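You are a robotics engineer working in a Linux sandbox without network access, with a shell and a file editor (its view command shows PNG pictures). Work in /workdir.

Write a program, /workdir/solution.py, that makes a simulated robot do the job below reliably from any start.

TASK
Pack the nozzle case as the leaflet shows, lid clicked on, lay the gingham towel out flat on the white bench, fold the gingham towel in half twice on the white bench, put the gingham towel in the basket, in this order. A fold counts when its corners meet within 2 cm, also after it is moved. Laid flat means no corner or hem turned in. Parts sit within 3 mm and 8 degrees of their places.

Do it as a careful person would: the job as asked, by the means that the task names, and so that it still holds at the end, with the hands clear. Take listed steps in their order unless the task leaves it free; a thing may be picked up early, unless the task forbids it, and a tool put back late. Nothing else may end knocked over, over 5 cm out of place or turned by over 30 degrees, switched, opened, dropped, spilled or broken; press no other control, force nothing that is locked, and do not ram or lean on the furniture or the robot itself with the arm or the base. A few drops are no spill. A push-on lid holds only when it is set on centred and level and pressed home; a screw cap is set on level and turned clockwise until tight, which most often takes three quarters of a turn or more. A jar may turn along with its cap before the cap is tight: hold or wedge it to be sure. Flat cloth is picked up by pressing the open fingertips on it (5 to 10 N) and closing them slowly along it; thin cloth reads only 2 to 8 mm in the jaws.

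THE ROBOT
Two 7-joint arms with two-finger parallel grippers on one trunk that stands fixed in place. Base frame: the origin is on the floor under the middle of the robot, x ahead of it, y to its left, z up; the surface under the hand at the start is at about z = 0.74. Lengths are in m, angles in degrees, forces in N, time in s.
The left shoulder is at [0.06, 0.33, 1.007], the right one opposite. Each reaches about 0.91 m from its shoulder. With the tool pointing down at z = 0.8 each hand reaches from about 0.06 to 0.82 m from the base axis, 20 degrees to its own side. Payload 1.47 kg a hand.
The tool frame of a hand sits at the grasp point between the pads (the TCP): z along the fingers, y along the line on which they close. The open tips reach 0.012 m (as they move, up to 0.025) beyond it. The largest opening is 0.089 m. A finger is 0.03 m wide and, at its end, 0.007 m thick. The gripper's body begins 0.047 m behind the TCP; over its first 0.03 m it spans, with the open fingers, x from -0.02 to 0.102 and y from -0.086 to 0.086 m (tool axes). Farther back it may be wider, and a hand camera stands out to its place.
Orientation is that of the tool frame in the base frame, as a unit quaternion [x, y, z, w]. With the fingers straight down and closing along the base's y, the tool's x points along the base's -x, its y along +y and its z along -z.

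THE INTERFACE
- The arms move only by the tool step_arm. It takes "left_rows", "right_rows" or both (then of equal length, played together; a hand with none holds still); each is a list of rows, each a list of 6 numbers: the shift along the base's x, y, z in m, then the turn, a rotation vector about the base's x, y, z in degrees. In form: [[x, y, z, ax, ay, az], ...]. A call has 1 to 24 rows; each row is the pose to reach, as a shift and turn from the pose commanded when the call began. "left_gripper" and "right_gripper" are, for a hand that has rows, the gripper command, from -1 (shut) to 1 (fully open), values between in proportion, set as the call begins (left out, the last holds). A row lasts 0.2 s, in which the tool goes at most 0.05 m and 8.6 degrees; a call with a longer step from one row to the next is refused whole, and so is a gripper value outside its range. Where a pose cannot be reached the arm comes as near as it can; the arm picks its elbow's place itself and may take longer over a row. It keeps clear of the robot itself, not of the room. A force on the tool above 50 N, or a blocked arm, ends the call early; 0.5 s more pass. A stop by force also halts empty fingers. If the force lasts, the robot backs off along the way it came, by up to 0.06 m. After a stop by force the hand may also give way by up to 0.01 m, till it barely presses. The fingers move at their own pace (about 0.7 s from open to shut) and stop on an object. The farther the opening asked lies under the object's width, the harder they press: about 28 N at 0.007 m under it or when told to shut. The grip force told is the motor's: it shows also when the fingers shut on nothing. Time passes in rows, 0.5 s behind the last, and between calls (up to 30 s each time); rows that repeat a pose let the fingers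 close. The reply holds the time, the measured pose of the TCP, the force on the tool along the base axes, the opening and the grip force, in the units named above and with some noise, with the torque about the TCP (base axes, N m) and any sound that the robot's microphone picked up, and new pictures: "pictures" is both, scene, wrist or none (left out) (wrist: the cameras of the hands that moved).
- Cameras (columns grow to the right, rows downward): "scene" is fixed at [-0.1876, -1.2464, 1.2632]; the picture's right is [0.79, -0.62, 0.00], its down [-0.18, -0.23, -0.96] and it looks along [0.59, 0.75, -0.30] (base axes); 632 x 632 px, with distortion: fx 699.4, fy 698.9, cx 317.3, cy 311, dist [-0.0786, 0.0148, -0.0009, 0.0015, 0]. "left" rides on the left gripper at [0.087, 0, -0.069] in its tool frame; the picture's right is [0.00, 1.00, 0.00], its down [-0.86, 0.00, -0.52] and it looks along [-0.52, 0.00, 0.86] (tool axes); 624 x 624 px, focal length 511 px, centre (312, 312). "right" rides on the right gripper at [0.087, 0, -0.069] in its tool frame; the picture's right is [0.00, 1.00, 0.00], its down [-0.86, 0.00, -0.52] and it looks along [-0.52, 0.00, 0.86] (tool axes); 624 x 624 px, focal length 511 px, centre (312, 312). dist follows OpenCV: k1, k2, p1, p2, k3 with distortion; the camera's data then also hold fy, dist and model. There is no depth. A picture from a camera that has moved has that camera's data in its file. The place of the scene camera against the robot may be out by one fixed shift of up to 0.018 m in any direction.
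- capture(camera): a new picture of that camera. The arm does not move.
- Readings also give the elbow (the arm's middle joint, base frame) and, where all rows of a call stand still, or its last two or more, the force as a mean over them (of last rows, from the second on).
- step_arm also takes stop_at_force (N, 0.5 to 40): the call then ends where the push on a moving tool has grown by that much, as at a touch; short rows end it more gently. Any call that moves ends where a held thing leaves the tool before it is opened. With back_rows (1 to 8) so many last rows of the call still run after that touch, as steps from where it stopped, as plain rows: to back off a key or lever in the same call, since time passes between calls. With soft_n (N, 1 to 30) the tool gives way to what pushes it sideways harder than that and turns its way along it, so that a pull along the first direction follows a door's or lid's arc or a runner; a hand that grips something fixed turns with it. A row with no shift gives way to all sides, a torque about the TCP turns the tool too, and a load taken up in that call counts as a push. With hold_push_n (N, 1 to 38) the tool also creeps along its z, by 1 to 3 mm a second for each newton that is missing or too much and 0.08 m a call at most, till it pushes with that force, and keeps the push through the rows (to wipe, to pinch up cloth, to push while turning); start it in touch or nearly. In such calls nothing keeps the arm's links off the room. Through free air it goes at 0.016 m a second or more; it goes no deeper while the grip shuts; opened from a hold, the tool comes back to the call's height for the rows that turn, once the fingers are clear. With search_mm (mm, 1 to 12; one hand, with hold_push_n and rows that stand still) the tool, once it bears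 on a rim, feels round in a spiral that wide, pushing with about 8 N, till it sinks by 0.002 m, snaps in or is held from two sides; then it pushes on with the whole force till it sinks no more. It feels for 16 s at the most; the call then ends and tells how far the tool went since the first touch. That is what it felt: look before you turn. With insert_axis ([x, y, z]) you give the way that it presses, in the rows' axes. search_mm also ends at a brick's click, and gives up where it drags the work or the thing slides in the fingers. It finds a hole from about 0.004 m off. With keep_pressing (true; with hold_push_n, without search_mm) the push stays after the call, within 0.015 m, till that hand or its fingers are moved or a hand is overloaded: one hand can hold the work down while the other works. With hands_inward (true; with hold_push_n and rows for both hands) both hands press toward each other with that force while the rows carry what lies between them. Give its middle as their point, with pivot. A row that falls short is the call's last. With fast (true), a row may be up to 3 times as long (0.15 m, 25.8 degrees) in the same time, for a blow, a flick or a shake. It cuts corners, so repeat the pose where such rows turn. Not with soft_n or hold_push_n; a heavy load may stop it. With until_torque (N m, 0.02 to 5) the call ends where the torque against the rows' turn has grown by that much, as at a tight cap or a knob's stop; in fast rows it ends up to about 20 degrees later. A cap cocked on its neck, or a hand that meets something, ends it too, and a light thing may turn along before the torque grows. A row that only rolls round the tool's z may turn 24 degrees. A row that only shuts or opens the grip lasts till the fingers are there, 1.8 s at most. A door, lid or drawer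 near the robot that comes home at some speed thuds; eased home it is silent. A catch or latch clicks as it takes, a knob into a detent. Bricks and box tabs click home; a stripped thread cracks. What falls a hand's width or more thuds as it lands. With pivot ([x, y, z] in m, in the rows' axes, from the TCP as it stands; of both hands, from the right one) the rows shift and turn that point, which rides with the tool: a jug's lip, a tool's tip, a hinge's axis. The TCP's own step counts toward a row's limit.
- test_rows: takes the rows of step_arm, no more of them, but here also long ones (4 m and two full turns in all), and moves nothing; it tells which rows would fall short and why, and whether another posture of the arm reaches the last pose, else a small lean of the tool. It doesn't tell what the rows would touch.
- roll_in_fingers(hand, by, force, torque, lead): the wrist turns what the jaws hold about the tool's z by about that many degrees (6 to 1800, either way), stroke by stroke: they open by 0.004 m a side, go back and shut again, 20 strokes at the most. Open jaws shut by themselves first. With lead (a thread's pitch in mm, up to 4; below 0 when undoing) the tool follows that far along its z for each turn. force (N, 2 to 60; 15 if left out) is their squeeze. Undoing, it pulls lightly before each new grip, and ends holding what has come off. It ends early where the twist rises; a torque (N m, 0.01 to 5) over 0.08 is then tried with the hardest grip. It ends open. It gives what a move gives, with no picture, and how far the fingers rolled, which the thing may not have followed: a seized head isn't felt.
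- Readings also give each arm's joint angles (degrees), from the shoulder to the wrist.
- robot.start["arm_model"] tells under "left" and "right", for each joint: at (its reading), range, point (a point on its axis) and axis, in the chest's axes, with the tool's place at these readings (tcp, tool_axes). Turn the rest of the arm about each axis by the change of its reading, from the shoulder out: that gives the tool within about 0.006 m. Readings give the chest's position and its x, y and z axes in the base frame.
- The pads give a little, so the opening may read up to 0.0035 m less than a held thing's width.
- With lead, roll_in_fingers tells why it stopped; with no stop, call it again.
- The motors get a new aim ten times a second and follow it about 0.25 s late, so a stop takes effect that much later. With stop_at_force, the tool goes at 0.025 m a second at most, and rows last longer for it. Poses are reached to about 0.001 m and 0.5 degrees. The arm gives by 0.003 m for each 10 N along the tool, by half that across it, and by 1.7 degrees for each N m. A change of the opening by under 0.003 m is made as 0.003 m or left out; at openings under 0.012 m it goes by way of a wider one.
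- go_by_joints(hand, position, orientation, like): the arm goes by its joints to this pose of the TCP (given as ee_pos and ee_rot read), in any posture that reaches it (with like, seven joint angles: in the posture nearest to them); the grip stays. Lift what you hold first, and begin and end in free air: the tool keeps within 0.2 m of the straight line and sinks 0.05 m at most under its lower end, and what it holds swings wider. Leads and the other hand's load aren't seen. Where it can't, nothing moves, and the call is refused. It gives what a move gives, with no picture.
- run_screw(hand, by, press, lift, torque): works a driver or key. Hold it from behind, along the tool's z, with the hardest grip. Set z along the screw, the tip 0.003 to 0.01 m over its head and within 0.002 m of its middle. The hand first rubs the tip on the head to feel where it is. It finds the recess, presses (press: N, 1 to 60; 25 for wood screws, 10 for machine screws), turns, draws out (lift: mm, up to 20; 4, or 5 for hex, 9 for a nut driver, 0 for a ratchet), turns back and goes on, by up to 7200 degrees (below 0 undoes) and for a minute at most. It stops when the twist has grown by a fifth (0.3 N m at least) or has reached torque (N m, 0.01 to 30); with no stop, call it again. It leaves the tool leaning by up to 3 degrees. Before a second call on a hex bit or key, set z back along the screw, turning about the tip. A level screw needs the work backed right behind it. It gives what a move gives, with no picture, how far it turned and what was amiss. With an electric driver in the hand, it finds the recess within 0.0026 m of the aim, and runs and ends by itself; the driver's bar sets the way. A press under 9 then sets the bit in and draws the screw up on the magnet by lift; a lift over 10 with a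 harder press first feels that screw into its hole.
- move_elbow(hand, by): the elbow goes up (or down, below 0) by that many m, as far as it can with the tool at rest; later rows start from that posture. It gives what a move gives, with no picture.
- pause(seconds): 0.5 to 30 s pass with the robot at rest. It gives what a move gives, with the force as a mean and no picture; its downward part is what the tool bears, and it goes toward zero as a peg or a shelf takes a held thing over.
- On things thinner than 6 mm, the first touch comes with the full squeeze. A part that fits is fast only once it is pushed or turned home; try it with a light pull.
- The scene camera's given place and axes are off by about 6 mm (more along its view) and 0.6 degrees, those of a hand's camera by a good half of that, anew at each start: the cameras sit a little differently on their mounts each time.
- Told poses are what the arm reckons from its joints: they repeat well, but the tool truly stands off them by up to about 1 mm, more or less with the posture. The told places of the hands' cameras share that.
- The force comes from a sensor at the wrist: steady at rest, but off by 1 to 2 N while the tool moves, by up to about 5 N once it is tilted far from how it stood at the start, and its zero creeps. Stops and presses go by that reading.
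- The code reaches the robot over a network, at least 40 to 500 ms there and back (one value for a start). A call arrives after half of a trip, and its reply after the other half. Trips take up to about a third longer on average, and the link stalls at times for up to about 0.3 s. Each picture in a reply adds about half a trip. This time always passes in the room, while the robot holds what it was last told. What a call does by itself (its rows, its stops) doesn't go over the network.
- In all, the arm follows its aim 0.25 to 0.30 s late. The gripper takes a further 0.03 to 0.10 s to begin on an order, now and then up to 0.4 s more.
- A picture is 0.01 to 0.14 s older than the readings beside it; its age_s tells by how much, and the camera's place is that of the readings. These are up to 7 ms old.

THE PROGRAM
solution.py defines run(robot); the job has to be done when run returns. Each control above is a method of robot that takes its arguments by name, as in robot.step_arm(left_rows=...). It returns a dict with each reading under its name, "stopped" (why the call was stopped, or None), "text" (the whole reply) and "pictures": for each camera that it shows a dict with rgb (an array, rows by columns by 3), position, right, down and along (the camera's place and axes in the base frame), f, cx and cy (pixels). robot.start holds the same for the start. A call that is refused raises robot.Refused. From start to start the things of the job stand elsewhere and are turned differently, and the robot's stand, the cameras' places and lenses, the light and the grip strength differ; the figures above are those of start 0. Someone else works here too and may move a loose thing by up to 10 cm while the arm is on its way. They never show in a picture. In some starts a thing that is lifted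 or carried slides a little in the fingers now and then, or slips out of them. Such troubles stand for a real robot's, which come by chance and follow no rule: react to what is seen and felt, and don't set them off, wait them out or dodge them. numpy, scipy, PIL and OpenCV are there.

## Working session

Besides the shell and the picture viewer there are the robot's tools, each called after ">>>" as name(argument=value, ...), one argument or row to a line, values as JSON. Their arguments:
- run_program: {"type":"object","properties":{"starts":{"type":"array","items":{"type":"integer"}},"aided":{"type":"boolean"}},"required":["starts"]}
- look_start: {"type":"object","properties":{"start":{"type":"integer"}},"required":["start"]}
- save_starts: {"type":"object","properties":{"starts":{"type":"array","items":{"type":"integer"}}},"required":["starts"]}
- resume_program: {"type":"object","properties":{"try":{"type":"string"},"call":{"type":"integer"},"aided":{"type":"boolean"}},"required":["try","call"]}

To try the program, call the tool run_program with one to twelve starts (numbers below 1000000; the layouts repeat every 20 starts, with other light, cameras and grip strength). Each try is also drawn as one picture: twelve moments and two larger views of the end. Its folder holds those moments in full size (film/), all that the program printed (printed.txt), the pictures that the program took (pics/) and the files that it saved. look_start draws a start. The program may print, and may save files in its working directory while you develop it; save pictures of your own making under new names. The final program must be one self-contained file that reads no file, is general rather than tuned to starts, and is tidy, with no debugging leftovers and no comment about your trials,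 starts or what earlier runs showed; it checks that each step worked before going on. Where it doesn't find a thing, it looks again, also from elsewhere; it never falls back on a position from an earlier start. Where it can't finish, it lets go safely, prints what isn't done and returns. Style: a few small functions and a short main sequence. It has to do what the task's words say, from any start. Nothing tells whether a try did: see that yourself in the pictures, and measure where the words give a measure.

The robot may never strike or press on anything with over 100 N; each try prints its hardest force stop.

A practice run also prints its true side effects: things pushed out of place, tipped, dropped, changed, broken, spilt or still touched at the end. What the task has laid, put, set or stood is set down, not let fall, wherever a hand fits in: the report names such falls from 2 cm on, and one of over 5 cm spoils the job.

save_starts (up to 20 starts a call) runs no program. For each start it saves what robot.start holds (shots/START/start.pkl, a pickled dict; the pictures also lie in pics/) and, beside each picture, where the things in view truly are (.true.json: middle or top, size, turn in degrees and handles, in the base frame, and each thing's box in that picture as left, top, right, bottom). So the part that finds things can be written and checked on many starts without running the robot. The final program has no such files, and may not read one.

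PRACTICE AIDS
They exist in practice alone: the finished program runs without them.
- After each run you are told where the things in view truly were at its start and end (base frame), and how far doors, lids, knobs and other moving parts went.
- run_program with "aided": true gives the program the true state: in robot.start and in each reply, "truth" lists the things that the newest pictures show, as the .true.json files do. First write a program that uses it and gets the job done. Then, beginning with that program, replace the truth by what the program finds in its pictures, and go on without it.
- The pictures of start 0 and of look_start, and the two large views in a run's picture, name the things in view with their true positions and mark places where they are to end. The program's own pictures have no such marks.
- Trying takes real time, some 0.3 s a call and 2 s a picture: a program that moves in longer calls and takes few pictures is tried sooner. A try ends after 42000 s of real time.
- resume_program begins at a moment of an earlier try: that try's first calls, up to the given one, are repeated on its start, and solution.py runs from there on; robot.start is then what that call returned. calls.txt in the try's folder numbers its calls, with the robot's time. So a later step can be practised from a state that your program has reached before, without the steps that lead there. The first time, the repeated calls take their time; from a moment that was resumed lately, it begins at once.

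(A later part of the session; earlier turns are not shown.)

```bash
cd /workdir && cat src/d_see.py src/e_towel.py
```

```text
# ---------------------------------------------------------------- seeing the bench, the towel and the basket

TOWEL = np.array([0.473, 0.312])
BASKET, RIM = np.array([0.231, 0.306]), 0.785
Bench = namedtuple("Bench", "front middle")


def disc(mm):
    return cv2.getStructuringElement(cv2.MORPH_ELLIPSE, (2 * mm + 1, 2 * mm + 1))


class Plan:
    """A view redrawn from straight above, one pixel a millimetre, with x down the rows."""

    def __init__(self, view, centre=None, half=(300, 330), z=BENCH + 0.002):
        self.origin = (view.position[:2] + [0.04, 0] if centre is None else centre) - np.array(half) / 1000
        points = at_height(self.origin + np.mgrid[:2 * half[0] + 1, :2 * half[1] + 1].transpose(1, 2, 0) / 1000, z)
        white = np.median(view.rgb[view.grey > np.percentile(view.grey, 85)], 0)
        rgb = cv2.remap(view.rgb / white, np.float32(view.project(points)), None, cv2.INTER_LINEAR, borderValue=(0.7,) * 3)
        red, green, blue = np.log(cv2.GaussianBlur(rgb, (0, 0), 1) + 0.06).transpose(2, 0, 1)
        self.grey, self.brown = (red + green + blue) / 3, green - blue
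        self.pink = np.minimum(red - green, (red + 2 * blue) / 3 - green + 0.03)

    def towel(self):
        red = cv2.dilate(cv2.erode(np.uint8(self.pink > 0.26), disc(1)), disc(22))
        return cv2.morphologyEx(red * (self.pink > 0.075), cv2.MORPH_CLOSE, disc(14))

    def outline(self, mask):
        """The outline of the largest patch of a mask, in the base frame; None if there is none to speak of."""
        outlines = cv2.findContours(np.uint8(mask), cv2.RETR_EXTERNAL, cv2.CHAIN_APPROX_NONE)[0]
        outlines = [outline for outline in outlines if cv2.contourArea(outline) > 4000]
        return self.origin + max(outlines, key=cv2.contourArea)[:, 0, ::-1] / 1000 if outlines else None


def free_bench(view):
    """The bench's front edge and the middle of the free space around the towel; None without the towel."""
    plan = Plan(view)
    towel = plan.towel()
    if plan.outline(towel) is None:
        return None
    middle = int(np.nonzero(towel)[1].mean())
    profile = np.median(np.exp(plan.grey[:, max(middle - 120, 0):middle + 120]), 1)
    front = np.argmax(profile[6:350] - profile[:344]) + 3
    grey = cv2.GaussianBlur(plan.grey, (0, 0), 1)
    edges = (np.abs(2 * grey - np.roll(grey, 4, 1) - np.roll(grey, -4, 1)) > 0.12) > cv2.dilate(towel, disc(25))
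    taken = np.r_[0, np.flatnonzero(edges[front + 40:front + 340].sum(0) > 8), len(grey.T)]
    return Bench(*plan.origin + [front / 1000, (taken[taken <= middle].max() + taken[taken > middle].min()) / 2000])


def find_basket(view):
    """The middle of the basket and the heading of its length; None unless all of it is seen."""
    plan = Plan(view, z=RIM)
    outline = plan.outline(cv2.morphologyEx(np.uint8(plan.brown > 0.2), cv2.MORPH_OPEN, disc(2)))
    if outline is not None:
        centre, size, angle = cv2.minAreaRect(np.float32(outline))
        if np.all(np.abs(np.sort(size) - BASKET) < 0.015):
            return np.r_[centre, wrap(angle + 90 * (size[0] < size[1]), period=180)]


Shape = namedtuple("Shape", "corners sides blunt area")


def towel_shape(view, z=BENCH + 0.002):
    """The towel's corners (near left, near right, far right, far left), the sides after them and how blunt they are."""
    plan = Plan(view, z=z)
    outline = plan.outline(plan.towel())
    if outline is None:
        return None
    outwards = wrap(cv2.minAreaRect(np.float32(outline))[2], period=90) + np.array([135, 225, 315, 45])
    corners = outline[np.argmax(outline @ unit(outwards).T, 0)]
    blunt = []
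    for corner, outward in zip(corners, outwards):
        around = outline[np.linalg.norm(outline - corner, axis=1) < 0.06] - corner
        blunt.append((around @ unit(outward + np.array([-45, 45])).T).max(0).sum() / np.sqrt(2))
    sides = np.linalg.norm(np.roll(corners, -1, 0) - corners, axis=1)
    return Shape(corners, sides, np.array(blunt), cv2.contourArea(np.float32(outline)) / TOWEL.prod())


def shift_seen(far, close, spot):
    """How far the cloth at a spot of a far view lies off it in a close view, and how well the two agree."""
    fit = cv2.matchTemplate(Plan(close, spot, (42, 42)).pink, Plan(far, spot, (30, 30)).pink, cv2.TM_CCOEFF_NORMED)
    return (np.array(np.unravel_index(fit.argmax(), fit.shape)) - 12) / 1000, fit.max()


# ---------------------------------------------------------------- handling cloth; a grip holds each hand's fingertip pose

FINGER, CLOTH = 0.0245, BENCH + 0.005


def by_tips(hand, p, lift=0.0):
    """The pose of the TCP that puts the fingertips at a pose, or that much over it."""
    q = leaned(hand, p + [0, 0, lift + FINGER, 0, 0, 0])
    return np.r_[p[:3] + [0, 0, lift] - rotation(q).apply([0, 0, FINGER]), q[3:]]


def reach(arms, grip, lifts, **options):
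    return arms.move({hand: [by_tips(hand, p, lift) for lift in lifts] for hand, p in grip.items()}, **options)


def carry(arms, grip, stops, **options):
    """Moves the hands as one through stops: x, y and z of their middle, and its turn. Returns the new grip."""
    middle = np.mean(list(grip.values()), 0)[:3]
    way = np.array([np.r_[middle, 0], *stops])
    way = np.vstack([np.linspace(a, b, int(abs(b[3] - a[3]) / 14) + 2)[1:] for a, b in zip(way, way[1:])])
    turns = Rotation.from_euler("z", way[:, 3:], degrees=True)
    paths = {hand: np.c_[way[:, :3] + turns.apply(p[:3] - middle), way[:, 3] + p[3], np.tile(p[4:], (len(way), 1))]
             for hand, p in grip.items()}
    arms.move({hand: [by_tips(hand, p) for p in path] for hand, path in paths.items()}, **options)
    return {hand: path[-1] for hand, path in paths.items()}


def overview(arms, bench):
    """The left hand's view of the whole free space, with the right hand out of its way."""
    arms.move({"left": overhead((bench.front + 0.11, bench.middle), 1.3),
               "right": pose((max(bench.front + 0.12, 0.4), bench.middle - 0.46), 0.92)}, width=WIDE)
    return arms.look("left")


def find_bench(arms):
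    bench = Bench(0.3, 0.05)
    for _ in range(4):
        guess, bench = bench, free_bench(overview(arms, bench))
        if bench is None:
            bench = look_around(arms, np.add(guess, [0.2, 0]), 0.5, free_bench, "towel", "left")[0]
        if np.abs(np.subtract(guess, bench)).max() < 0.03:
            break
    return bench


def hover(arms, view, grip, width):
    """Brings the open hands over the spots of a view and corrects these by a close look."""
    reach(arms, grip, [0.08], width=width)
    for hand, p in grip.items():
        shift, agreement = shift_seen(view, arms.look(hand), p[:2])
        if agreement > 0.78:
            p[:2] += shift


def pinch(arms, grip, width, least, push=6):
    """Presses the open fingertips on the cloth and slowly draws it up between them."""
    reach(arms, grip, [0.03, 0])
    arms.hold(grip, rows=3, hold_push_n=push)
    for step in [*np.arange(width - 0.012, 0.0115, -0.012), 0]:
        arms.hold(grip, rows=1 if step else 2, hold_push_n=push, width=step)
    if min(arms.opening(hand) for hand in grip) < least:
        raise Setback("missed the towel")


def release(arms, grip):
    arms.hold(grip, width=0.03)
    reach(arms, grip, [0.07])


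def stretch(arms, grip):
    """Moves the hands apart till the edge between them is just taut."""
    def pull():
        arms.hold(BOTH, rows=3)
        return (arms.last["right_contact_force"][1] - arms.last["left_contact_force"][1]) / 2

    def spaced(gap):
        middle = (grip["left"][1] + grip["right"][1]) / 2
        return {hand: np.r_[p[0], middle + np.sign(p[1] - middle) * gap / 2, p[2:]] for hand, p in grip.items()}
    slack = pull()
    reach(arms, spaced(0.48), [0], step=0.01, stop_at_force=3)
    gap = arms.at("left")[1] - arms.at("right")[1]
    while pull() - slack > 1.2 and gap > 0.2:
        gap -= 0.008
        reach(arms, spaced(gap), [0])
    return spaced(gap)


def lay(arms, grip, length, end, way, turn=0.0, low=0.008):
    """Lands the foot of the hanging cloth and draws it out flat along a way, the hands ending at end."""
    grip = carry(arms, grip, [(*end - (length + 0.06) * way, BENCH + length + 0.03, turn)], rest=2)
    stops = [(length - 0.01, length - 0.015), (0.03, low + 0.027), (0, low)]
    return carry(arms, grip, [(*end - back * way, BENCH + up, 0) for back, up in stops], step=0.045)


def unpinch(arms, grip):
    """Presses the held cloth down and draws it flat again with the opening fingers."""
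    arms.hold(grip, rows=3, hold_push_n=4)
    for width in (0.016, 0.028, 0.04, 0.05):
        arms.hold(grip, hold_push_n=4, width=width)
    reach(arms, grip, [0.07])


def edge_of(a, b):
    """Unit vectors along the edge from b to a and across it, away from the robot, and the edge's turn."""
    turn = heading(a - b) - 90
    return unit(turn + 90), unit(turn), turn


def wipe(arms, shape):
    """Smooths the near hem outwards from both sides at once, so that the towel stays where it is."""
    along, across, turn = edge_of(*shape.corners[:2])
    grip = {hand: pose(corner + 0.014 * across - 0.08 * side * along, CLOTH, 180 + turn)
            for hand, corner, side in zip(BOTH, shape.corners, (1, -1))}
    reach(arms, grip, [0.06, 0], width=0)
    arms.hold(BOTH, rows=4, hold_push_n=3)
    arms.move({hand: arms.at(hand) + np.r_[0.09 * side * along, 0, 0, 0, 0] for hand, side in zip(BOTH, (1, -1))},
              step=0.012, hold_push_n=3)
    arms.rise(BOTH, 0.06)
```

```bash
cd /workdir && cat src/c_case.py
```

```text
# ---------------------------------------------------------------- seeing the case, its lid and the nozzles

TRAY, PLATE, CARRY = 0.744, 0.756, 0.85
Box = namedtuple("Box", "name size height tints contrast")
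CASE = Box("nozzle case", np.array([0.057, 0.158]), 0.006, (0.33, 0.26), 0.45)
LID = Box("lid", np.array([0.056, 0.157]), 0.051, (0.06, 0.1, 0.14), 0.13)
Nozzle = namedtuple("Nozzle", "name height tip grip width row")
LARGE = Nozzle("large nozzle", 0.0325, 0.0063, 0.034, 0.0212, 0.0115)
SMALL = Nozzle("small nozzle", 0.0302, 0.0026, 0.032, 0.015, -0.014)
PEGS = [(kind, along) for kind in (LARGE, SMALL) for along in np.arange(1.5, -2, -1) * 0.0372]


def tealness(view):
    red, green, blue = cv2.GaussianBlur(view.rgb, (0, 0), 0.8).transpose(2, 0, 1) + 12
    teal = np.log((green + blue) / (2 * red))
    return teal - np.percentile(teal[view.grey > np.median(view.grey)], 30)


def box_sides(view, teal, box, places, full, foot=TRAY):
    """How clearly each side of a box shows (0 to 1), for each of its places (x, y, heading)."""
    normal = np.array([[1, 0], [-1, 0], [0, 1], [0, -1]])[:, None]
    rim = (normal + np.abs(normal[..., ::-1]) * np.linspace(-0.85, 0.85, 10)[:, None]) * box.size / 2
    axes = np.stack([unit(places[:, 2]), unit(places[:, 2] + 90)], 1)[:, None]
    rim, normal = places[:, None, None, :2] + rim @ axes, normal @ axes
    z = foot + box.height * (((view.position[:2] - rim) * normal).sum(-1) < 0)
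    seen, drop = view.sees(at_height(rim, z), 4), 0
    for d in (0.0005, 0.0015, 0.004):
        inner, outer = (view.sample(teal, at_height(rim + s * d * normal, z)) for s in (-1, 1))
        drop += np.clip((inner - outer) / full, -1, 1) / 3
    return (drop * seen).sum(-1) / np.maximum(seen.sum(-1), 5)


def fit_box(view, box, guess, span=0.012, full=None):
    """The place of a box near a guess, or None unless a long side and an end show clearly."""
    teal, full = tealness(view), full or box.contrast
    place, _ = search(lambda p: box_sides(view, teal, box, p, full).sum(1), guess, np.array([span, span, 6]), steps=9)
    sides = box_sides(view, teal, box, place[None], full)[0]
    return place if min(sides[:2].max(), sides[2:].max()) > 0.45 else None


def find_box(view, box):
    """The place of the case (strong teal) or of the lid (pale teal); None if it is not seen."""
    teal = cv2.GaussianBlur(tealness(view), (0, 0), 1.5)
    if box is LID:
        teal *= 1 - cv2.dilate(cv2.erode(np.uint8(teal > 0.33), np.ones((7, 7))), np.ones((15, 15)))
    for tint in box.tints:
        _, blobs, stats, _ = cv2.connectedComponentsWithStats(np.uint8(teal > tint))
        for blob in np.flatnonzero(stats[1:, cv2.CC_STAT_AREA] > 600) + 1:
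            spots = view.on_plane(np.argwhere(blobs == blob)[:, ::-1], TRAY + box.height / 2)
            centre, size, angle = cv2.minAreaRect(np.float32(spots))
            if np.all(np.abs(np.log(np.sort(size) / box.size)) < 0.35 + 5 * box.height):
                place = fit_box(view, box, np.r_[centre, wrap(angle + 90 * (size[0] > size[1]), period=180)])
                if place is not None:
                    return place


def tip_score(view, kind, feet):
    """How much the picture looks like an upright nozzle on each foot: a dark hole in a crisp, lone ring."""
    light = np.log(view.grey + 10)
    detail = np.minimum(np.abs(light - cv2.GaussianBlur(light, (0, 0), 2)) / 0.12, 1)
    around = at_height(unit(np.arange(0, 360, 22.5)), 0.0)

    def ring(image, radius):
        return view.sample(image, feet[:, None] + around * radius + [0, 0, kind.height])
    wall = np.maximum(ring(light, kind.tip), ring(light, kind.tip + 0.002))
    dark = np.sort(np.clip((wall - ring(light, 0.4 * kind.tip).mean(1, keepdims=True)) / 0.35, -1, 1))[:, :6]
    crisp = ring(detail, kind.tip) + 0.5 * ring(detail, 0.7 * kind.tip) - ring(detail, kind.tip + 0.003)
    return dark.mean(1) + crisp.mean(1) - 0.3 * ring(light, kind.tip + 0.003).std(1)


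def fit_nozzle(view, kind, guess, span, foot=TRAY):
    return search(lambda xy: tip_score(view, kind, at_height(xy, foot)), guess, span, int(span / 0.0005) | 5, 2)


def loose_nozzle(view, kind, case, not_at):
    """The clearest nozzle of a kind that stands beside the case, or None."""
    spots = view.on_plane(np.mgrid[24:600:2, 24:600:2].reshape(2, -1).T, TRAY + kind.height)
    local = (spots - case[:2]) @ unit(case[2] + np.array([0, 90])).T
    free = np.any(np.abs(local) > CASE.size / 2 + 0.01, 1)
    for spot in not_at:
        free &= np.linalg.norm(spots - spot, axis=1) > 0.008
    scores = tip_score(view, kind, at_height(spots[free], TRAY))
    return spots[free][np.argmax(scores)] if scores.max() > 1.3 else None


def peg_at(case, kind, along):
    return case[:2] + kind.row * unit(case[2]) + along * unit(case[2] + 90)


def empty_pegs(view, case):
    return [(kind, along) for kind, along in PEGS
            if fit_nozzle(view, kind, peg_at(case, kind, along), 0.002, PLATE)[1] < 1.55]


# ---------------------------------------------------------------- packing the case

def look_around(arms, near, height, finder, what, hand="right"):
    """Looks down at a point, then from around it, till the finder sees what it is after."""
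    for shift in [(0, 0), (-0.08, 0.1), (-0.08, -0.1), (0.08, -0.1), (0.08, 0.1)]:
        try:
            arms.move({hand: overhead(np.add(near[:2], shift), BENCH + height)})
        except Setback:
            continue
        view = arms.look(hand)
        found = finder(view)
        if found is not None:
            return found, view
    raise Setback(f"cannot see the {what}")


def survey_case(arms, near):
    """Finds the case again and looks at it from straight above."""
    for _ in range(3):
        aim = near[:2] - [0.06, 0]
        near, view = look_around(arms, aim, 0.33, lambda v: find_box(v, CASE), CASE.name)
        if np.linalg.norm(view.position[:2] - near[:2]) < 0.09:
            break
    return near, view


def pick_nozzle(arms, kind, spot, yaw):
    """Takes the nozzle seen at a spot; returns where it stood, or None if it is not there."""
    for _ in range(3):
        arms.move({"right": pose(spot, 0.835, yaw)}, width=kind.width + 0.013)
        spot, score = fit_nozzle(arms.look("right"), kind, spot, 0.012)
        if score < 1.5:
            return None
        if np.linalg.norm(spot - arms.at("right")[:2]) < 0.004:
            break
    arms.move({"right": pose(spot, 0.808, yaw)})
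    if not arms.move({"right": pose(spot, TRAY + kind.grip, yaw)}, step=0.005, stop_at_force=5):
        arms.hold(RIGHT, width=0)
    taken = abs(arms.opening("right") - kind.width) < 0.003
    if not taken:
        arms.hold(RIGHT, width=kind.width + 0.013)
    arms.move({"right": pose(spot, CARRY, yaw)})
    return spot if taken else None


def held_foot(arms, view, kind):
    """Where the held nozzle's foot is, from the TCP; the cone reads thinner as it slides down."""
    if arms.opening("right") < kind.width - 0.008:
        raise Setback(f"the {kind.name} slipped out")
    here, slides = arms.at("right"), np.linspace(-0.014, 0.014, 57)
    feet = at_height(slides[:, None] * unit(here[3]), 2.4 * (arms.opening("right") - kind.width) - kind.grip)
    tips, around = here[:3] + feet[:, None] + [0, 0, kind.height], at_height(unit(np.arange(0, 360, 11.25)), 0.0)
    inner, ring, outer = (view.sample(np.log(view.grey + 10), tips + around * (kind.tip + r)) for r in (-6e-4, 0, 6e-4))
    best = np.argmax(np.minimum(np.abs(inner - ring) + np.abs(outer - ring), 0.5).mean(1))
    return feet[best] * ([1, 1, 1] if abs(slides[best]) > 0.0035 else [0, 0, 1])


def set_nozzle(arms, xy, z, foot):
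    """Lowers the held nozzle till it touches; tells how far above z its foot stopped."""
    yaw = arms.at("right")[3]
    arms.move({"right": pose(xy - foot[:2], z + 0.025 - foot[2], yaw)})
    arms.move({"right": pose(xy - foot[:2], z - 0.007 - foot[2], yaw)}, step=0.005, stop_at_force=3)
    return arms.at("right")[2] + foot[2] - z


def let_go(arms, hands, by=0.008, height=0.06):
    arms.hold(hands, width=max(arms.opening(hand) for hand in hands) + by)
    arms.rise(hands, height)


def seat_nozzle(arms, kind, along, case, origin):
    """Carries the held nozzle to its peg; one that does not go on is put back where it stood."""
    for _ in range(4):
        arms.move({"right": pose(peg_at(case, kind, along), CARRY, case[2] + 180)})
        view = arms.look("right")
        foot, seen = held_foot(arms, view, kind), fit_box(view, CASE, case)
        case = survey_case(arms, case)[0] if seen is None else seen
        if seen is not None and np.linalg.norm(peg_at(case, kind, along) - arms.at("right")[:2]) < 0.005:
            if set_nozzle(arms, peg_at(case, kind, along), PLATE, foot) < 0.011:
                return let_go(arms, RIGHT)
            arms.rise(RIGHT, 0.03)
    arms.move({"right": pose(origin, CARRY, case[2] + 180)})
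    set_nozzle(arms, origin, TRAY, held_foot(arms, arms.look("right"), kind))
    let_go(arms, RIGHT)


def pack_nozzles(arms):
    """Fills the pegs in the leaflet's order, large nozzles first; returns the place of the case."""
    case, _ = look_around(arms, (0.5, -0.33), 0.5, lambda v: find_box(v, CASE), CASE.name)
    not_at = []
    for _ in range(16):
        arms.move({"right": overhead(case[:2] - [0.06, 0], BENCH + 0.33)}, width=WIDE)
        case, view = survey_case(arms, case)
        empty = empty_pegs(view, case)
        if not empty:
            return case
        kind, along = empty[0]
        spot = loose_nozzle(view, kind, case, not_at)
        if spot is None:
            spot, _ = look_around(arms, case[:2] - 0.12 * unit(case[2]), 0.28,
                                  lambda v: loose_nozzle(v, kind, case, not_at), kind.name)
        origin = pick_nozzle(arms, kind, spot, case[2] + 180)
        if origin is None:
            not_at = not_at[-3:] + [spot]
        else:
            not_at = []
            seat_nozzle(arms, kind, along, case, origin)
    raise Setback("the nozzles do not all sit on their pegs")


def pick_lid(arms, lid, foot):
    """Takes the lid across its width, a little off its middle so that the camera sees its end."""
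    yaw = wrap(lid[2] + 90, 150, 180)
    grip = lid[:2] - 0.005 * unit(yaw)
    arms.move({"right": [pose(grip, 0.85, yaw), pose(grip, foot + 0.08, yaw)]}, width=0.076)
    if not arms.move({"right": pose(grip, foot + 0.046, yaw)}, step=0.005, stop_at_force=5):
        arms.hold(RIGHT, width=0)
    taken = abs(arms.opening("right") - LID.size[0]) < 0.005
    if not taken:
        arms.hold(RIGHT, width=0.076)
    arms.move({"right": pose(grip, 0.86, yaw)})
    return taken


def align_lid(arms, case):
    """The pose that brings the held lid straight over the case."""
    for _ in range(3):
        yaw = wrap(case[2] + 90, 150, 180)
        arms.move({"right": pose(case[:2] - 0.035 * unit(yaw), 0.86, yaw)})
        view, here = arms.look("right"), arms.at("right")
        if arms.opening("right") < LID.size[0] - 0.01:
            raise Setback("the lid slipped out")
        seen = fit_box(view, CASE, case, full=0.12)
        if seen is not None:
            slides = np.linspace(-0.007, 0.025, 129)
            places = at_height(here[:2] + slides[:, None] * unit(here[3]), here[3] - 90)
            end = box_sides(view, tealness(view), LID, places, 0.25, here[2] - 0.047)[:, 3]
            yaw = wrap(seen[2] + 90, yaw, 180)
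            return pose(seen[:2] - (slides[np.argmax(end)] + 0.0015) * unit(yaw), 0.86, yaw), seen
        arms.move({"right": pose(here[:2], 0.95, yaw)})
        case = survey_case(arms, case)[0]
    raise Setback("lost sight of the case")


def press_lid(arms, case):
    """Presses the middle of the lid with shut fingertips; tells whether it is home."""
    yaw = arms.at("right")[3]
    arms.move({"right": pose(case[:2], 0.85, yaw)})
    arms.move({"right": pose(case[:2], 0.84, yaw)}, width=0, rest=3)
    arms.move({"right": pose(case[:2], 0.815, yaw)}, step=0.005, stop_at_force=4)
    arms.hold(RIGHT, rows=10, hold_push_n=36)
    arms.hold(RIGHT, rows=5, hold_push_n=6)
    top = arms.at("right")[2] - 0.0245
    arms.move({"right": pose(case[:2], 0.87, yaw)})
    return top < TRAY + CASE.height + LID.height + 0.002


def close_lid(arms, case):
    lid, foot = look_around(arms, case[:2] + 0.04 * unit(case[2]), 0.33, lambda v: find_box(v, LID), LID.name)[0], TRAY
    for _ in range(5):
        arms.move({"right": pose(lid[:2], 0.88, wrap(lid[2] + 90, 150, 180))}, width=WIDE)
        seen = fit_box(arms.look("right"), LID, lid) if foot == TRAY else lid
        if seen is None or not pick_lid(arms, seen, foot):
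            lid = look_around(arms, lid, 0.33, lambda v: find_box(v, LID), LID.name)[0]
            continue
        over, case = align_lid(arms, case)
        arms.move({"right": [over, over - [0, 0, 0.045, 0, 0, 0]]}, step=0.025)
        arms.move({"right": over - [0, 0, 0.075, 0, 0, 0]}, step=0.003, stop_at_force=4)
        arms.hold(RIGHT, rows=4, hold_push_n=12)
        arms.hold(RIGHT, rows=2, hold_push_n=3)
        let_go(arms, RIGHT, by=0.015)
        if press_lid(arms, case):
            return
        lid, foot = case, PLATE
    raise Setback("the lid does not click on")
```

```bash
cd /workdir && cat m_cloth.py m_cloth2.py devhook.py build.py sumcloth.py mont.py
```

```text
DRY=False
trace('free_bench','find_basket','shift_seen')
def state(arms,bench,tag):
    view=overview(arms,bench); s=towel_shape(view)
    if DRY: return view,None
    log('STATE',tag,np.round(s.sides*1000).astype(int).tolist(),np.round(s.angles).astype(int).tolist(),'%.3f'%(s.area/TOWEL.prod())); return view,s
def fake(bench,x0,dx,dy,y=None):
    y=bench.middle if y is None else y
    return Shape(np.array([[x0,y+dy/2],[x0,y-dy/2],[x0+dx,y-dy/2],[x0+dx,y+dy/2]]),np.array([dy,dx,dy,dx]),np.full(4,90),dx*dy)
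def spread(arms,bench,view,s,mode):
    along,across,turn=edge_of(*s.corners[:2]); f,m=bench
    if s.area<0.6*TOWEL.prod():
        grip={'left':pose(s.corners[0]+[0,-0.011],CLOTH,180),'right':pose(s.corners[1]+[0.004,0.004],CLOTH,180)}; turn0=0
    else:
        grip={'left':pose(s.corners[0]+0.012*(across-along),CLOTH,90+turn),'right':pose(s.corners[1]+0.012*(across+along),CLOTH,270+turn)}
    hover(arms,view,grip,0.04); pinch(arms,grip,0.04,0.0008)
    turn=edge_of(grip['left'][:2],grip['right'][:2])[2]; gap=np.linalg.norm(grip['left'][:2]-grip['right'][:2])-0.02
    high={h:pose((f+0.22,m+k*gap/2),1.085,round(grip[h][3]/90)*90) for h,k in zip(BOTH,(1,-1))}
    arms.move({h:[by_tips(h,grip[h],0.05),by_tips(h,high[h])] for h in BOTH})
    grip=stretch(arms,high); log('GAP %.0f'%((grip['left'][1]-grip['right'][1])*1000)); scene(arms,'taut')
    far,near=np.array([f+0.385,m]),np.array([f+0.055,m])
    if mode=='flip': grip=lay(arms,grip,0.3,np.array([max(f+0.02,0.29),m]),np.array([f+0.34,m]),step=0.045)
    elif mode=='fast': grip=lay(arms,grip,0.3,far,near,step=0.09,fast=True)
    else: grip=lay(arms,grip,0.3,far,near,step=0.048)
    release(arms,grip)
def is_flat(s): return np.all(s.angles<112) and np.all(s.sides>np.tile(TOWEL,2)-[0.018,0.013,0.018,0.013])
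def fold1(arms,bench,view,s,width,fast):
    f,m=bench; ml,mr=s.corners[[0,3]].mean(0),s.corners[[1,2]].mean(0); along,across,turn=edge_of(ml,mr)
    grip={'left':pose(ml-0.018*along,CLOTH,90+turn),'right':pose(mr+0.018*along,CLOTH,270+turn)}
    hover(arms,view,grip,width); pinch(arms,grip,width,0.0008); scene(arms,'pinched1')
    c=(ml+mr)/2; grip=carry(arms,grip,[(*c,CLOTH+0.02,0),(*c,BENCH+0.19,0)],step=0.035)
    end=np.array([np.clip(0.36,f+0.06,f+0.15),m])
    release(arms,lay(arms,grip,0.156,end+[0.235,0],end,-turn,**({'step':0.08,'fast':True} if fast else {'step':0.045})))
def fold2(arms,bench,view,s,width,two,fast):
    f,m=bench; near,far=s.corners[:2].mean(0),s.corners[2:].mean(0); along,across,turn=edge_of(s.corners[[0,3]].mean(0),s.corners[[1,2]].mean(0)); c=(near+far)/2
    side=1 if c[1]<0.03 else -1; d=np.linalg.norm(far-near)/2-0.02
    if two:
        a,b=('left','right')[::side]
        grip={a:pose(c+d*across,CLOTH+0.003,180+turn,10),b:pose(c-d*across,CLOTH+0.006,180+turn,-25)}
        arms.move({h:by_tips(h,grip[h]+[0,0.13*k,0,0,0,0],0.13) for h,k in zip(BOTH,(1,-1))})
    else: grip={'left':pose(c,CLOTH,180+turn)}; side=1
    hover(arms,view,grip,width); pinch(arms,grip,width,0.0008); scene(arms,'pinched2')
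    y=np.clip(0.02,m-0.12,m+0.12)
    grip=carry(arms,grip,[(*c,CLOTH+0.02,0),(*c,BENCH+0.28,0),(f+0.25,y,BENCH+0.28,90*side-turn)],step=0.04,rest=2); scene(arms,'hang2')
    end=np.array([f+0.06,y])
    grip=lay(arms,grip,0.236,end+[0.32,0],end,**({'step':0.08,'fast':True} if fast else {'step':0.045})); release(arms,grip)
    if two: arms.move({h:arms.at(h)+[0,0.1*k,0.05,0,0,0] for h,k in zip(BOTH,(1,-1))})
    return y
def to_basket(arms,bench,view,s,B,mode):
    along,across,turn=edge_of(*s.corners[:2]); c=s.corners[:2].mean(0)
    grip={'left':pose(c+[0.004,-0.002,0.01][mode]*across,CLOTH+0.002,90+turn)}
    hover(arms,view,grip,0.04); scene(arms,'lip')
    if mode==1: pinch(arms,grip,0.04,0.0008,push=3)
    else:
        reach(arms,grip,[0.03,0.002]); arms.hold(LEFT,width=0.02); arms.hold(LEFT,rows=2,width=0)
    u=unit(B[2]); b=B[:2]; c=grip['left'][:2]
    grip=carry(arms,grip,[(*c,CLOTH+0.02,0),(*c+0.1*across,BENCH+0.2,0),(*c+0.12*across,1.06,0)],step=0.035); scene(arms,'lifted')
    def at(d,z,roll): return by_tips('left',np.r_[b+d*u,z,90+B[2],0,roll])
    if b[0]>0.44 and START%2:
        arms.move({'left':[at(-0.12,1.06,ROLL),at(-0.19,1.05,ROLL),at(-0.19,0.99,ROLL)]},step=0.035,rest=2); scene(arms,'rim')
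        arms.move({'left':[at(-0.1,0.97,ROLL/2),at(0,0.88,0),at(0.08,0.79,-ROLL/2),at(0.115,0.762,-ROLL/2)]},step=0.035); scene(arms,'in')
        arms.hold(LEFT,width=0.03); arms.move({'left':at(0.1,0.87,-ROLL/2)})
    else:
        grip=carry(arms,grip,[(*b+0.12*u,1.06,B[2]-turn)],step=0.035,rest=2)
        grip=lay(arms,grip,0.242,b+0.125*u,b-0.11*u,step=0.045); scene(arms,'in'); release(arms,grip)
    arms.move({'left':overhead((max(b[0],0.46),b[1]),1.2)},width=WIDE); arms.look('left')
ROLL=25
def body(arms):
    v=START%100-12
    bench=find_bench(arms); log('BENCH',bench); f,m=bench
    view,s=state(arms,bench,'start')
    if DRY:
        spread(arms,bench,view,fake(bench,f+0.15,0.1,0.28),'flip'); state(arms,bench,''); spread(arms,bench,view,fake(bench,f+0.04,0.312,0.46),'fast'); wipe(arms,fake(bench,f+0.04,0.312,0.46))
    else:
        for k in range(3):
            spread(arms,bench,view,s,['slow','fast','flip'][v%3] if k==0 else 'flip' if k==1 and v%3<2 and s.angles[2:].max()>112 else ['slow','fast'][v%2])
            view,s=state(arms,bench,f'spread{k}')
            if s.angles[2:].max()<112 and not is_flat(s) and s.area>0.92*TOWEL.prod() and not (k==0 and v%3==2):
                wipe(arms,s); view,s=state(arms,bench,f'wiped{k}')
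            if is_flat(s): break
    width=[0.028,0.045][v//3%2]
    fold1(arms,bench,view,s or fake(bench,f+0.04,0.312,0.473),width,v%2); view,s=state(arms,bench,'fold1')
    y=fold2(arms,bench,view,s or fake(bench,np.clip(0.36,f+0.06,f+0.15),0.156,0.473),width,DRY or v%4!=3,v%2)
    state(arms,bench,'') if DRY else None
    view,s=state(arms,bench,'fold2')
    B=look_around(arms,(f+0.17,m+0.39),0.52,find_basket,'basket','left')[0]
    to_basket(arms,bench,view,s or fake(bench,f+0.06,0.236,0.156,y),B,v%3)
def run(robot):
    arms=Arms(robot); log(arms.mount)
    try: body(arms); print('done',arms.last['time_s'])
    except Setback as e:
        log('SETBACK',e); print('setback',str(e)[:80]); scene(arms,'setback')
trace('free_bench','find_basket','shift_seen')
INSET=0.031; X=np.array([1.0,0]); Y=np.array([0,1.0])
def state(arms,bench,tag):
    view=overview(arms,bench); s=towel_shape(view)
    log('STATE',tag,np.round(s.sides*1000).astype(int).tolist(),np.round(s.blunt*1000).astype(int).tolist(),'%.3f'%s.area); return view,s
def truth(arms,tag):
    scene(arms,tag); return np.array(pickle.load(open(f'{_n[0]:03d}_scene_{tag}.pkl','rb'))['truth'][[t['name'] for t in pickle.load(open(f'{_n[0]:03d}_scene_{tag}.pkl','rb'))['truth']].index('gingham towel')]['own_corners'])
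def hem_grip(corners,side):
    along,across,turn=edge_of(*corners)
    return {h:pose(c+side*INSET*across-k*0.016*along,CLOTH,180-90*k+turn) for h,c,k in zip(BOTH,corners,(1,-1))}
def hem(s,side): return s.corners[[0,1] if side>0 else [3,2]]
def take(arms,bench,view,s,make,width=0.045):
    for k in range(3):
        grip=make(s)
        try:
            if s.area>0.23 or len(grip)==1: hover(arms,view,grip,width)
            else: reach(arms,grip,[0.08],width=width)
            pinch(arms,grip,width,0.001); return grip
        except Setback as e:
            log('MISS',e); release(arms,grip); view,s=state(arms,bench,'miss')
    raise Setback('missed thrice')
def spread(arms,bench,view,s,side,flip):
    f,m=bench; rough=s.area<0.6
    def make(s):
        if not rough: return hem_grip(hem(s,side),side)
        mid=s.corners.mean(0); return {h:pose(c+0.014*(mid-c)/np.linalg.norm(mid-c),CLOTH,180) for h,c in zip(BOTH,s.corners)}
    grip=take(arms,bench,view,s,make,0.04 if rough else 0.045)
    gap=np.linalg.norm(grip['left'][:2]-grip['right'][:2])-0.02
    high={h:pose((f+0.22,m+0.025*rough+k*gap/2),1.085 if rough else 1.05,round(grip[h][3]/90)*90) for h,k in zip(BOTH,(1,-1))}
    arms.move({h:[by_tips(h,grip[h],0.05),by_tips(h,high[h])] for h in BOTH})
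    grip=stretch(arms,high); log('GAP %.0f'%((grip['left'][1]-grip['right'][1])*1000))
    way=side if flip else -side; near=np.clip(0.36,f+0.02,f+0.05); ins=0.01 if rough else INSET+0.016*flip
    grip=lay(arms,grip,0.3 if rough else 0.265,np.array([near+ins if way<0 else near+0.312-ins,m+0.025*rough]),way*X)
    release(arms,grip) if flip or rough else unpinch(arms,grip)
    return -way
def good(s,side):
    k=[0,1] if side>0 else [2,3]
    return s.blunt[k].max()<0.013 and s.sides[k[0]]>0.45
def flatten(arms,bench,v):
    view,s=state(arms,bench,'start'); side,flip=1,v%4!=3
    for k in range(5):
        held=spread(arms,bench,view,s,side,flip); view,s=state(arms,bench,f'spread{k}{"nf"[int(flip)]}{side}')
        if not good(s,-held): side,flip=held,True
        elif flip or not good(s,held) or s.area<0.97 or s.sides[[1,3]].min()<0.29: side,flip=-held,False
        else: break
    return view,s,held
def fold1(arms,bench,view,s,side):
    f,m=bench; grip=take(arms,bench,view,s,lambda s:hem_grip(hem(s,side),side)); C0=truth(arms,'pinched1')
    c=np.mean(list(grip.values()),0)[:2]; turn=edge_of(grip['left'][:2],grip['right'][:2])[2]
    free=np.argsort(-np.abs(C0[:,0]-c[0]))[:2]; free=free[np.argsort(-C0[free,1])]
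    x=np.clip(0.36,f+0.06,f+0.15)+(0.156+0.02)*(side<0); L=0.265
    at=lambda d,h,t=0:(x+side*d,m,BENCH+h,t)
    grip=carry(arms,grip,[(*c,CLOTH+0.03,0),(*c+0.05*side*X,BENCH+L,0),at(-0.065,L+0.03,-turn)],rest=2)
    grip=carry(arms,grip,[at(0.005,L-0.015),at(0.175,0.125)],step=0.045,rest=1)
    grip=carry(arms,grip,[at(0.13,0.105),at(0.085,0.065)],step=0.03)
    for h in BOTH: arms.look(h)
    C=truth(arms,'over1'); log('FREE',(C[free]*1000).round().tolist())
    grip=hem_grip(C[free,:2],side); reach(arms,grip,[0.03,0.005],step=0.02); unpinch(arms,grip)
def iron(arms,s,side):
    a,b=hem(s,side); along,across,turn=edge_of(a,b); c=(a+b)/2+side*0.008*across
    grip={h:pose(c+k*0.065*along,CLOTH+0.003,180-90*k+turn) for h,k in zip(BOTH,(1,-1))}
    arms.move({h:by_tips(h,grip[h]+[0,0.1*k,0,0,0,0],0.1) for h,k in zip(BOTH,(1,-1))},width=0)
    reach(arms,grip,[0.05,0]); arms.hold(BOTH,rows=4,hold_push_n=3)
    arms.move({h:arms.at(h)+np.r_[0.15*k*along,0,0,0,0] for h,k in zip(BOTH,(1,-1))},step=0.015,hold_push_n=3); arms.rise(BOTH,0.06)
def end_grip(s,k,off=0.0):
    near,far=s.corners[[0,3] if k>0 else [1,2]]; t=heading(far-near)
    return {'left':pose((near+far)/2-k*INSET*unit(t+90)+off*unit(t),CLOTH+0.004,180+t)}
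def close_look(arms,xy,tag):
    arms.move({'left':pose(xy+[0.02,0],0.87)},width=WIDE); arms.look('left'); truth(arms,tag)
def fold2(arms,bench,view,s,hemside,drape):
    f,m=bench; k=1 if drape else -1
    grip=take(arms,bench,view,s,lambda s:end_grip(s,k)); C0=truth(arms,'pinched2'); c=grip['left'][:2]; t=grip['left'][3]-180
    free=np.argsort(-np.abs(C0[:,1]-c[1]))[:2]; half=np.linalg.norm(s.corners[[0,1]].mean(0)-s.corners[[2,3]].mean(0))/2
    if drape:
        L=0.426; y=m+0.13; at=lambda d,h,t=0:(c[0],y-d,BENCH+h,t)
        grip=carry(arms,grip,[(*c,CLOTH+0.03,0),at(0,L+0.03,-t),at(-0.065,L+0.03,-t)],rest=2); truth(arms,'hang2')
        grip=carry(arms,grip,[at(0.005,L-0.015),at(0.26,0.2)],step=0.045,rest=1)
        grip=carry(arms,grip,[at(0.18,0.16),at(0.1,0.075)],step=0.03); t=0; ins=INSET
    else:
        at=lambda d,h:(*c+d*unit(t+90),BENCH+h,0)
        grip=carry(arms,grip,[at(0,0.04),at(0.02,0.15),at(0.075,0.18),at(0.16,0.145),at(0.21,0.08)],step=0.035); ins=0.047
    arms.look('left'); C=truth(arms,'over2'); log('FREE',(C[free]*1000).round().tolist()); b=C[free,:2].mean(0)+hemside*half*unit(t)
    grip={'left':pose(b-ins*unit(t+90),CLOTH+0.004,180+t)}
    if drape:
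        reach(arms,grip,[0.03,0.005],step=0.02); unpinch(arms,grip); return
    p=grip['left']+[0,0,0.009,0,0,38]
    arms.move({'left':[by_tips('left',p,0.035),by_tips('left',p)]},step=0.02); truth(arms,'down2')
    arms.hold(LEFT,width=0.018); arms.move({'left':by_tips('left',p+np.r_[0.035*unit(t+90),0.045,0,0,0])},step=0.02)
    close_look(arms,b,'flap')
    at=lambda d,h:by_tips('left',pose(b+d*unit(t+90),BENCH+h,180+t))
    arms.move({'left':[at(-0.09,0.06),at(-0.09,0.012)]},width=0); arms.move({'left':[at(-0.005,0.01),at(-0.005,0.03),at(-0.025,0.03),at(-0.025,0.008)]},step=0.015)
    arms.hold(LEFT,rows=4,hold_push_n=4); arms.rise(LEFT,0.06); close_look(arms,b,'swept')
def to_basket(arms,bench,view,s,B,off):
    grip=take(arms,bench,view,s,lambda s:end_grip(s,1,off)); c=grip['left'][:2]; t=grip['left'][3]-180; truth(arms,'pinched3')
    u=unit(B[2]); b=B[:2]+off*unit(B[2]+90)
    grip=carry(arms,grip,[(*c,CLOTH+0.03,0),(*c-0.05*unit(t+90),BENCH+0.2,0),(*c-0.05*unit(t+90),1.02,0),(*b+0.1*u,1.02,90+B[2]-t)],step=0.035); truth(arms,'hang3')
    grip=carry(arms,grip,[(*b+0.135*u,0.96,0)],rest=2)
    grip=carry(arms,grip,[(*b+0.1*u,0.925,0),(*b-0.06*u,0.785,0),(*b-0.087*u,0.759,0)],step=0.035); truth(arms,'in'); unpinch(arms,grip)
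    arms.move({'left':overhead((max(B[0],0.46),B[1]),1.15)},width=WIDE); arms.look('left'); log('STATE basket')
def body(arms):
    v=START%100%20
    bench=find_bench(arms); log('BENCH',bench); f,m=bench
    view,s,held=flatten(arms,bench,v)
    fold1(arms,bench,view,s,-held); view,s=state(arms,bench,'fold1')
    if v%2: iron(arms,s,held); view,s=state(arms,bench,'fold1iron')
    fold2(arms,bench,view,s,-held,v//2%2==1); view,s=state(arms,bench,'fold2')
    B=look_around(arms,(f+0.17,m+0.39),0.52,find_basket,'basket','left')[0]
    to_basket(arms,bench,view,s,B,0.025*held*(v>=12))
def run(robot):
    arms=Arms(robot); log(arms.mount)
    try: body(arms); print('done',arms.last['time_s'])
    except Setback as e:
        log('SETBACK',e); print('setback',str(e)[:80]); scene(arms,'setback')
import pickle, os, time, builtins
np.set_printoptions(precision=4, suppress=True, linewidth=200)
START=int(os.getcwd().split('start')[-1].split('_')[0]) if 'start' in os.getcwd() else -1
T0=time.time(); _log=open('log.txt','a'); _n=[0]; TRUTH={}
def log(*a):
    _log.write(' '.join(str(x) for x in a)+'\n'); _log.flush()
def short(x):
    if isinstance(x,(Arms,View)): return ''
    if hasattr(x,'_fields') and hasattr(x,'name'): return x.name
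    if isinstance(x,(tuple,list)): return '('+' '.join(short(y) for y in x)+')'
    if isinstance(x,dict): return '{'+' '.join(k[0]+':'+short(y) for k,y in x.items())+'}'
    if isinstance(x,np.ndarray) and x.size>16: return 'arr'
    if isinstance(x,float): return '%.4f'%x
    if callable(x): return ''
    return str(x).replace('\n','')
def trace(*names):
    for name in names:
        def wrapf(f,name=name):
            def g(*a,**k):
                try: r=f(*a,**k)
                except Exception as e: log('  !',name,short(a),'RAISED',repr(e)[:200]); raise
                log('  >',name,short(a)[:150],'=',short(r)[:300]); return r
            return g
        globals()[name]=wrapf(globals()[name])
_look=Arms.look
def save(self,cam,p,tag):
    _n[0]+=1; name=f'{_n[0]:03d}_{cam}_{tag}'; q=dict(p); rgb=q.pop('rgb'); cv2.imwrite(name+'.png',rgb[...,::-1])
    q['last']={k:x for k,x in self.last.items() if k not in('pictures','truth','text','arm_model')}; q['mount']=self.mount.get(cam); return name,q
def look(self,hand):
    import sys
    v=_look(self,hand); fr=sys._getframe(1)
    name,q=save(self,hand,self.last['pictures'][hand],fr.f_code.co_name.replace('<','').replace('>','')); q['truth']=self.last.get('truth'); pickle.dump(q,open(name+'.pkl','wb'))
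    log('LOOK',name,'t=',self.last['time_s'],'real=%.0f'%(time.time()-T0),'mountq %.2f'%self.mount[hand][1]); logtruth(q['truth'])
    return v
Arms.look=look
def scene(self,tag):
    r=self.robot.capture(camera='scene'); name,q=save(self,'scene',r['pictures']['scene'],tag); q['truth']=r.get('truth'); pickle.dump(q,open(name+'.pkl','wb')); log('SCENE',name); logtruth(q['truth'])
def logtruth(T):
    for t in T or []:
        if t['name']=='gingham towel':
            s=str(t['own_corners'])+' top %s open %s'%(t['top_z'],t['lies_open'])
            if TRUTH.get('towel')!=s: TRUTH['towel']=s; log('     TRUE towel',s)
        elif 'nozzle' in t['name'] and 'leaflet' not in t['name']:
            key=(t['name'],)+tuple(np.round(np.array(t['centre'])/0.004).astype(int))
            if key not in TRUTH: TRUTH[key]=1; log('     TRUE',t['name'],t['centre'],t['yaw'],'tilt',t['tilt'],t['foot_top_z'])
_play=Arms.play
def play(self,rows,width=None,**o):
    try: return _play(self,rows,width,**o)
    finally:
        l=self.last
        if 'pictures' not in o: log('   ',l['time_s'],*[f"{h[0]}{np.round(self.at(h),4).tolist()[:3]}y{self.at(h)[3]:.0f} F{l[h+'_contact_force']} o{l[h+'_opening']*1000:.1f} e{np.round(l[h+'_elbow'],2).tolist()}" for h in rows],'' if width is None else 'w%.3f'%width,o or '',('STOP '+l['stopped'][:110]) if l['stopped'] else '',*[x for x in l['text'].split('\n') if x.startswith('heard') or 'leant' in x])
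Arms.play=play
import sys,glob
# usage: build.py [dev_main.py]  -> solution.py
src=''.join(open(f).read() for f in sorted(glob.glob('/workdir/src/[a-y]_*.py')))
if len(sys.argv)>1:
    src+=(open('/workdir/src/z_main.py').read() if glob.glob('/workdir/src/z_main.py') else '')+'\n'+open('/workdir/devhook.py').read()+'\n'+open(sys.argv[1]).read()
else: src+=open('/workdir/src/z_main.py').read()
open('/workdir/solution.py','w').write(src); compile(src,'solution.py','exec'); print(len(src.split('\n')),'lines')
import sys,re,ast,glob,numpy as np
for d in sorted(glob.glob(f'runs/{sys.argv[1]}_start*')):
    out=[]; C=None; last=None; prev=None; L=open(d+'/log.txt').read().split('\n')
    for i,l in enumerate(L):
        m=re.search(r'TRUE towel (\[\[.*\]\]) top (\S+) open (\S+)',l)
        if m: prev,C,top,op=C,np.array(ast.literal_eval(m[1]))*1000,(float(m[2])-.74)*1000,m[3]
        def after():
            m=re.search(r'TRUE towel (\[\[.*\]\])',' '.join(x for x in L[i+1:i+14] if 'TRUE towel' in x)[:200].split(' top')[0]); return np.array(ast.literal_eval(m[1]))*1000 if m else C
        if l.startswith('STATE'):
            tag=l.split()[1]; last=C
            if tag.startswith(('spread','wiped')): out.append('\n   '+l[6:].replace(', ',' ')+f' T{[int(np.linalg.norm(C[k]-C[k-1])) for k in (3,2,1,0)]} z{top:.0f}'.replace(', ',' '))
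            elif tag.startswith('fold1'): out.append('\n   '+l[6:].replace(', ',' ')+f" T{(C[0]-C[3]).round().astype(int).tolist()}{(C[1]-C[2]).round().astype(int).tolist()} z{top:.0f}")
            elif tag.startswith('fold2'): out.append('\n   '+l[6:].replace(', ',' ')+f" T{(C-C.mean(0))[:,:2].round().astype(int).tolist()} max{max(np.linalg.norm(p-q) for p in C for q in C):.0f} z{top:.0f}".replace(', ',' '))
        elif l.startswith('GAP'): out.append('g'+l[4:])
        elif 'w0.000' in l and '> ' not in l and ('hold_push' in l or ' r[' not in l): out.append('s'+'/'.join(re.findall(r' o(\d\S+)',l)))
        elif '> shift_seen' in l:
            v=[float(x) for x in re.findall(r'-?\d+\.\d*',l.split('=')[1])]
            if v[-1]<0.8: out.append('(%.0f,%.0f|%.2f)'%(v[0]*1000,v[1]*1000,v[2]))
        elif l.startswith('SCENE') and 'pinched' in l:
            D=(after()-last)[:,0 if 'pinched1' in l else 1]; out.append('d'+str(D.round().astype(int).tolist()).replace(', ',' '))
        elif 'STOP' in l and 'changed by' not in l: out.append('STOP:'+l.split('STOP')[1][18:70])
        elif l.startswith('SETBACK'): out.append(l[:60])
    if C is not None: out.append(f'END max{max(np.linalg.norm(p-q) for p in C for q in C):.0f} z{top:.0f}')
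    print(d[-3:],*out)
import sys, cv2, numpy as np
def mont(files, out, cols=3, size=None):
    ims=[cv2.imread(f) if isinstance(f,str) else f for f in files]
    h=size or max(i.shape[0] for i in ims)
    ims=[cv2.resize(i,(int(round(i.shape[1]*h/i.shape[0])),h),interpolation=cv2.INTER_AREA) for i in ims]
    w=max(i.shape[1] for i in ims)
    ims=[np.pad(i,((0,0),(0,w-i.shape[1]),(0,0))) for i in ims]
    while len(ims)%cols: ims.append(np.zeros_like(ims[0]))
    cv2.imwrite(out,np.vstack([np.hstack(ims[i:i+cols]) for i in range(0,len(ims),cols)]))
if __name__=='__main__':
    mont(sys.argv[4:],sys.argv[1],int(sys.argv[2]),int(sys.argv[3]) or None)
```

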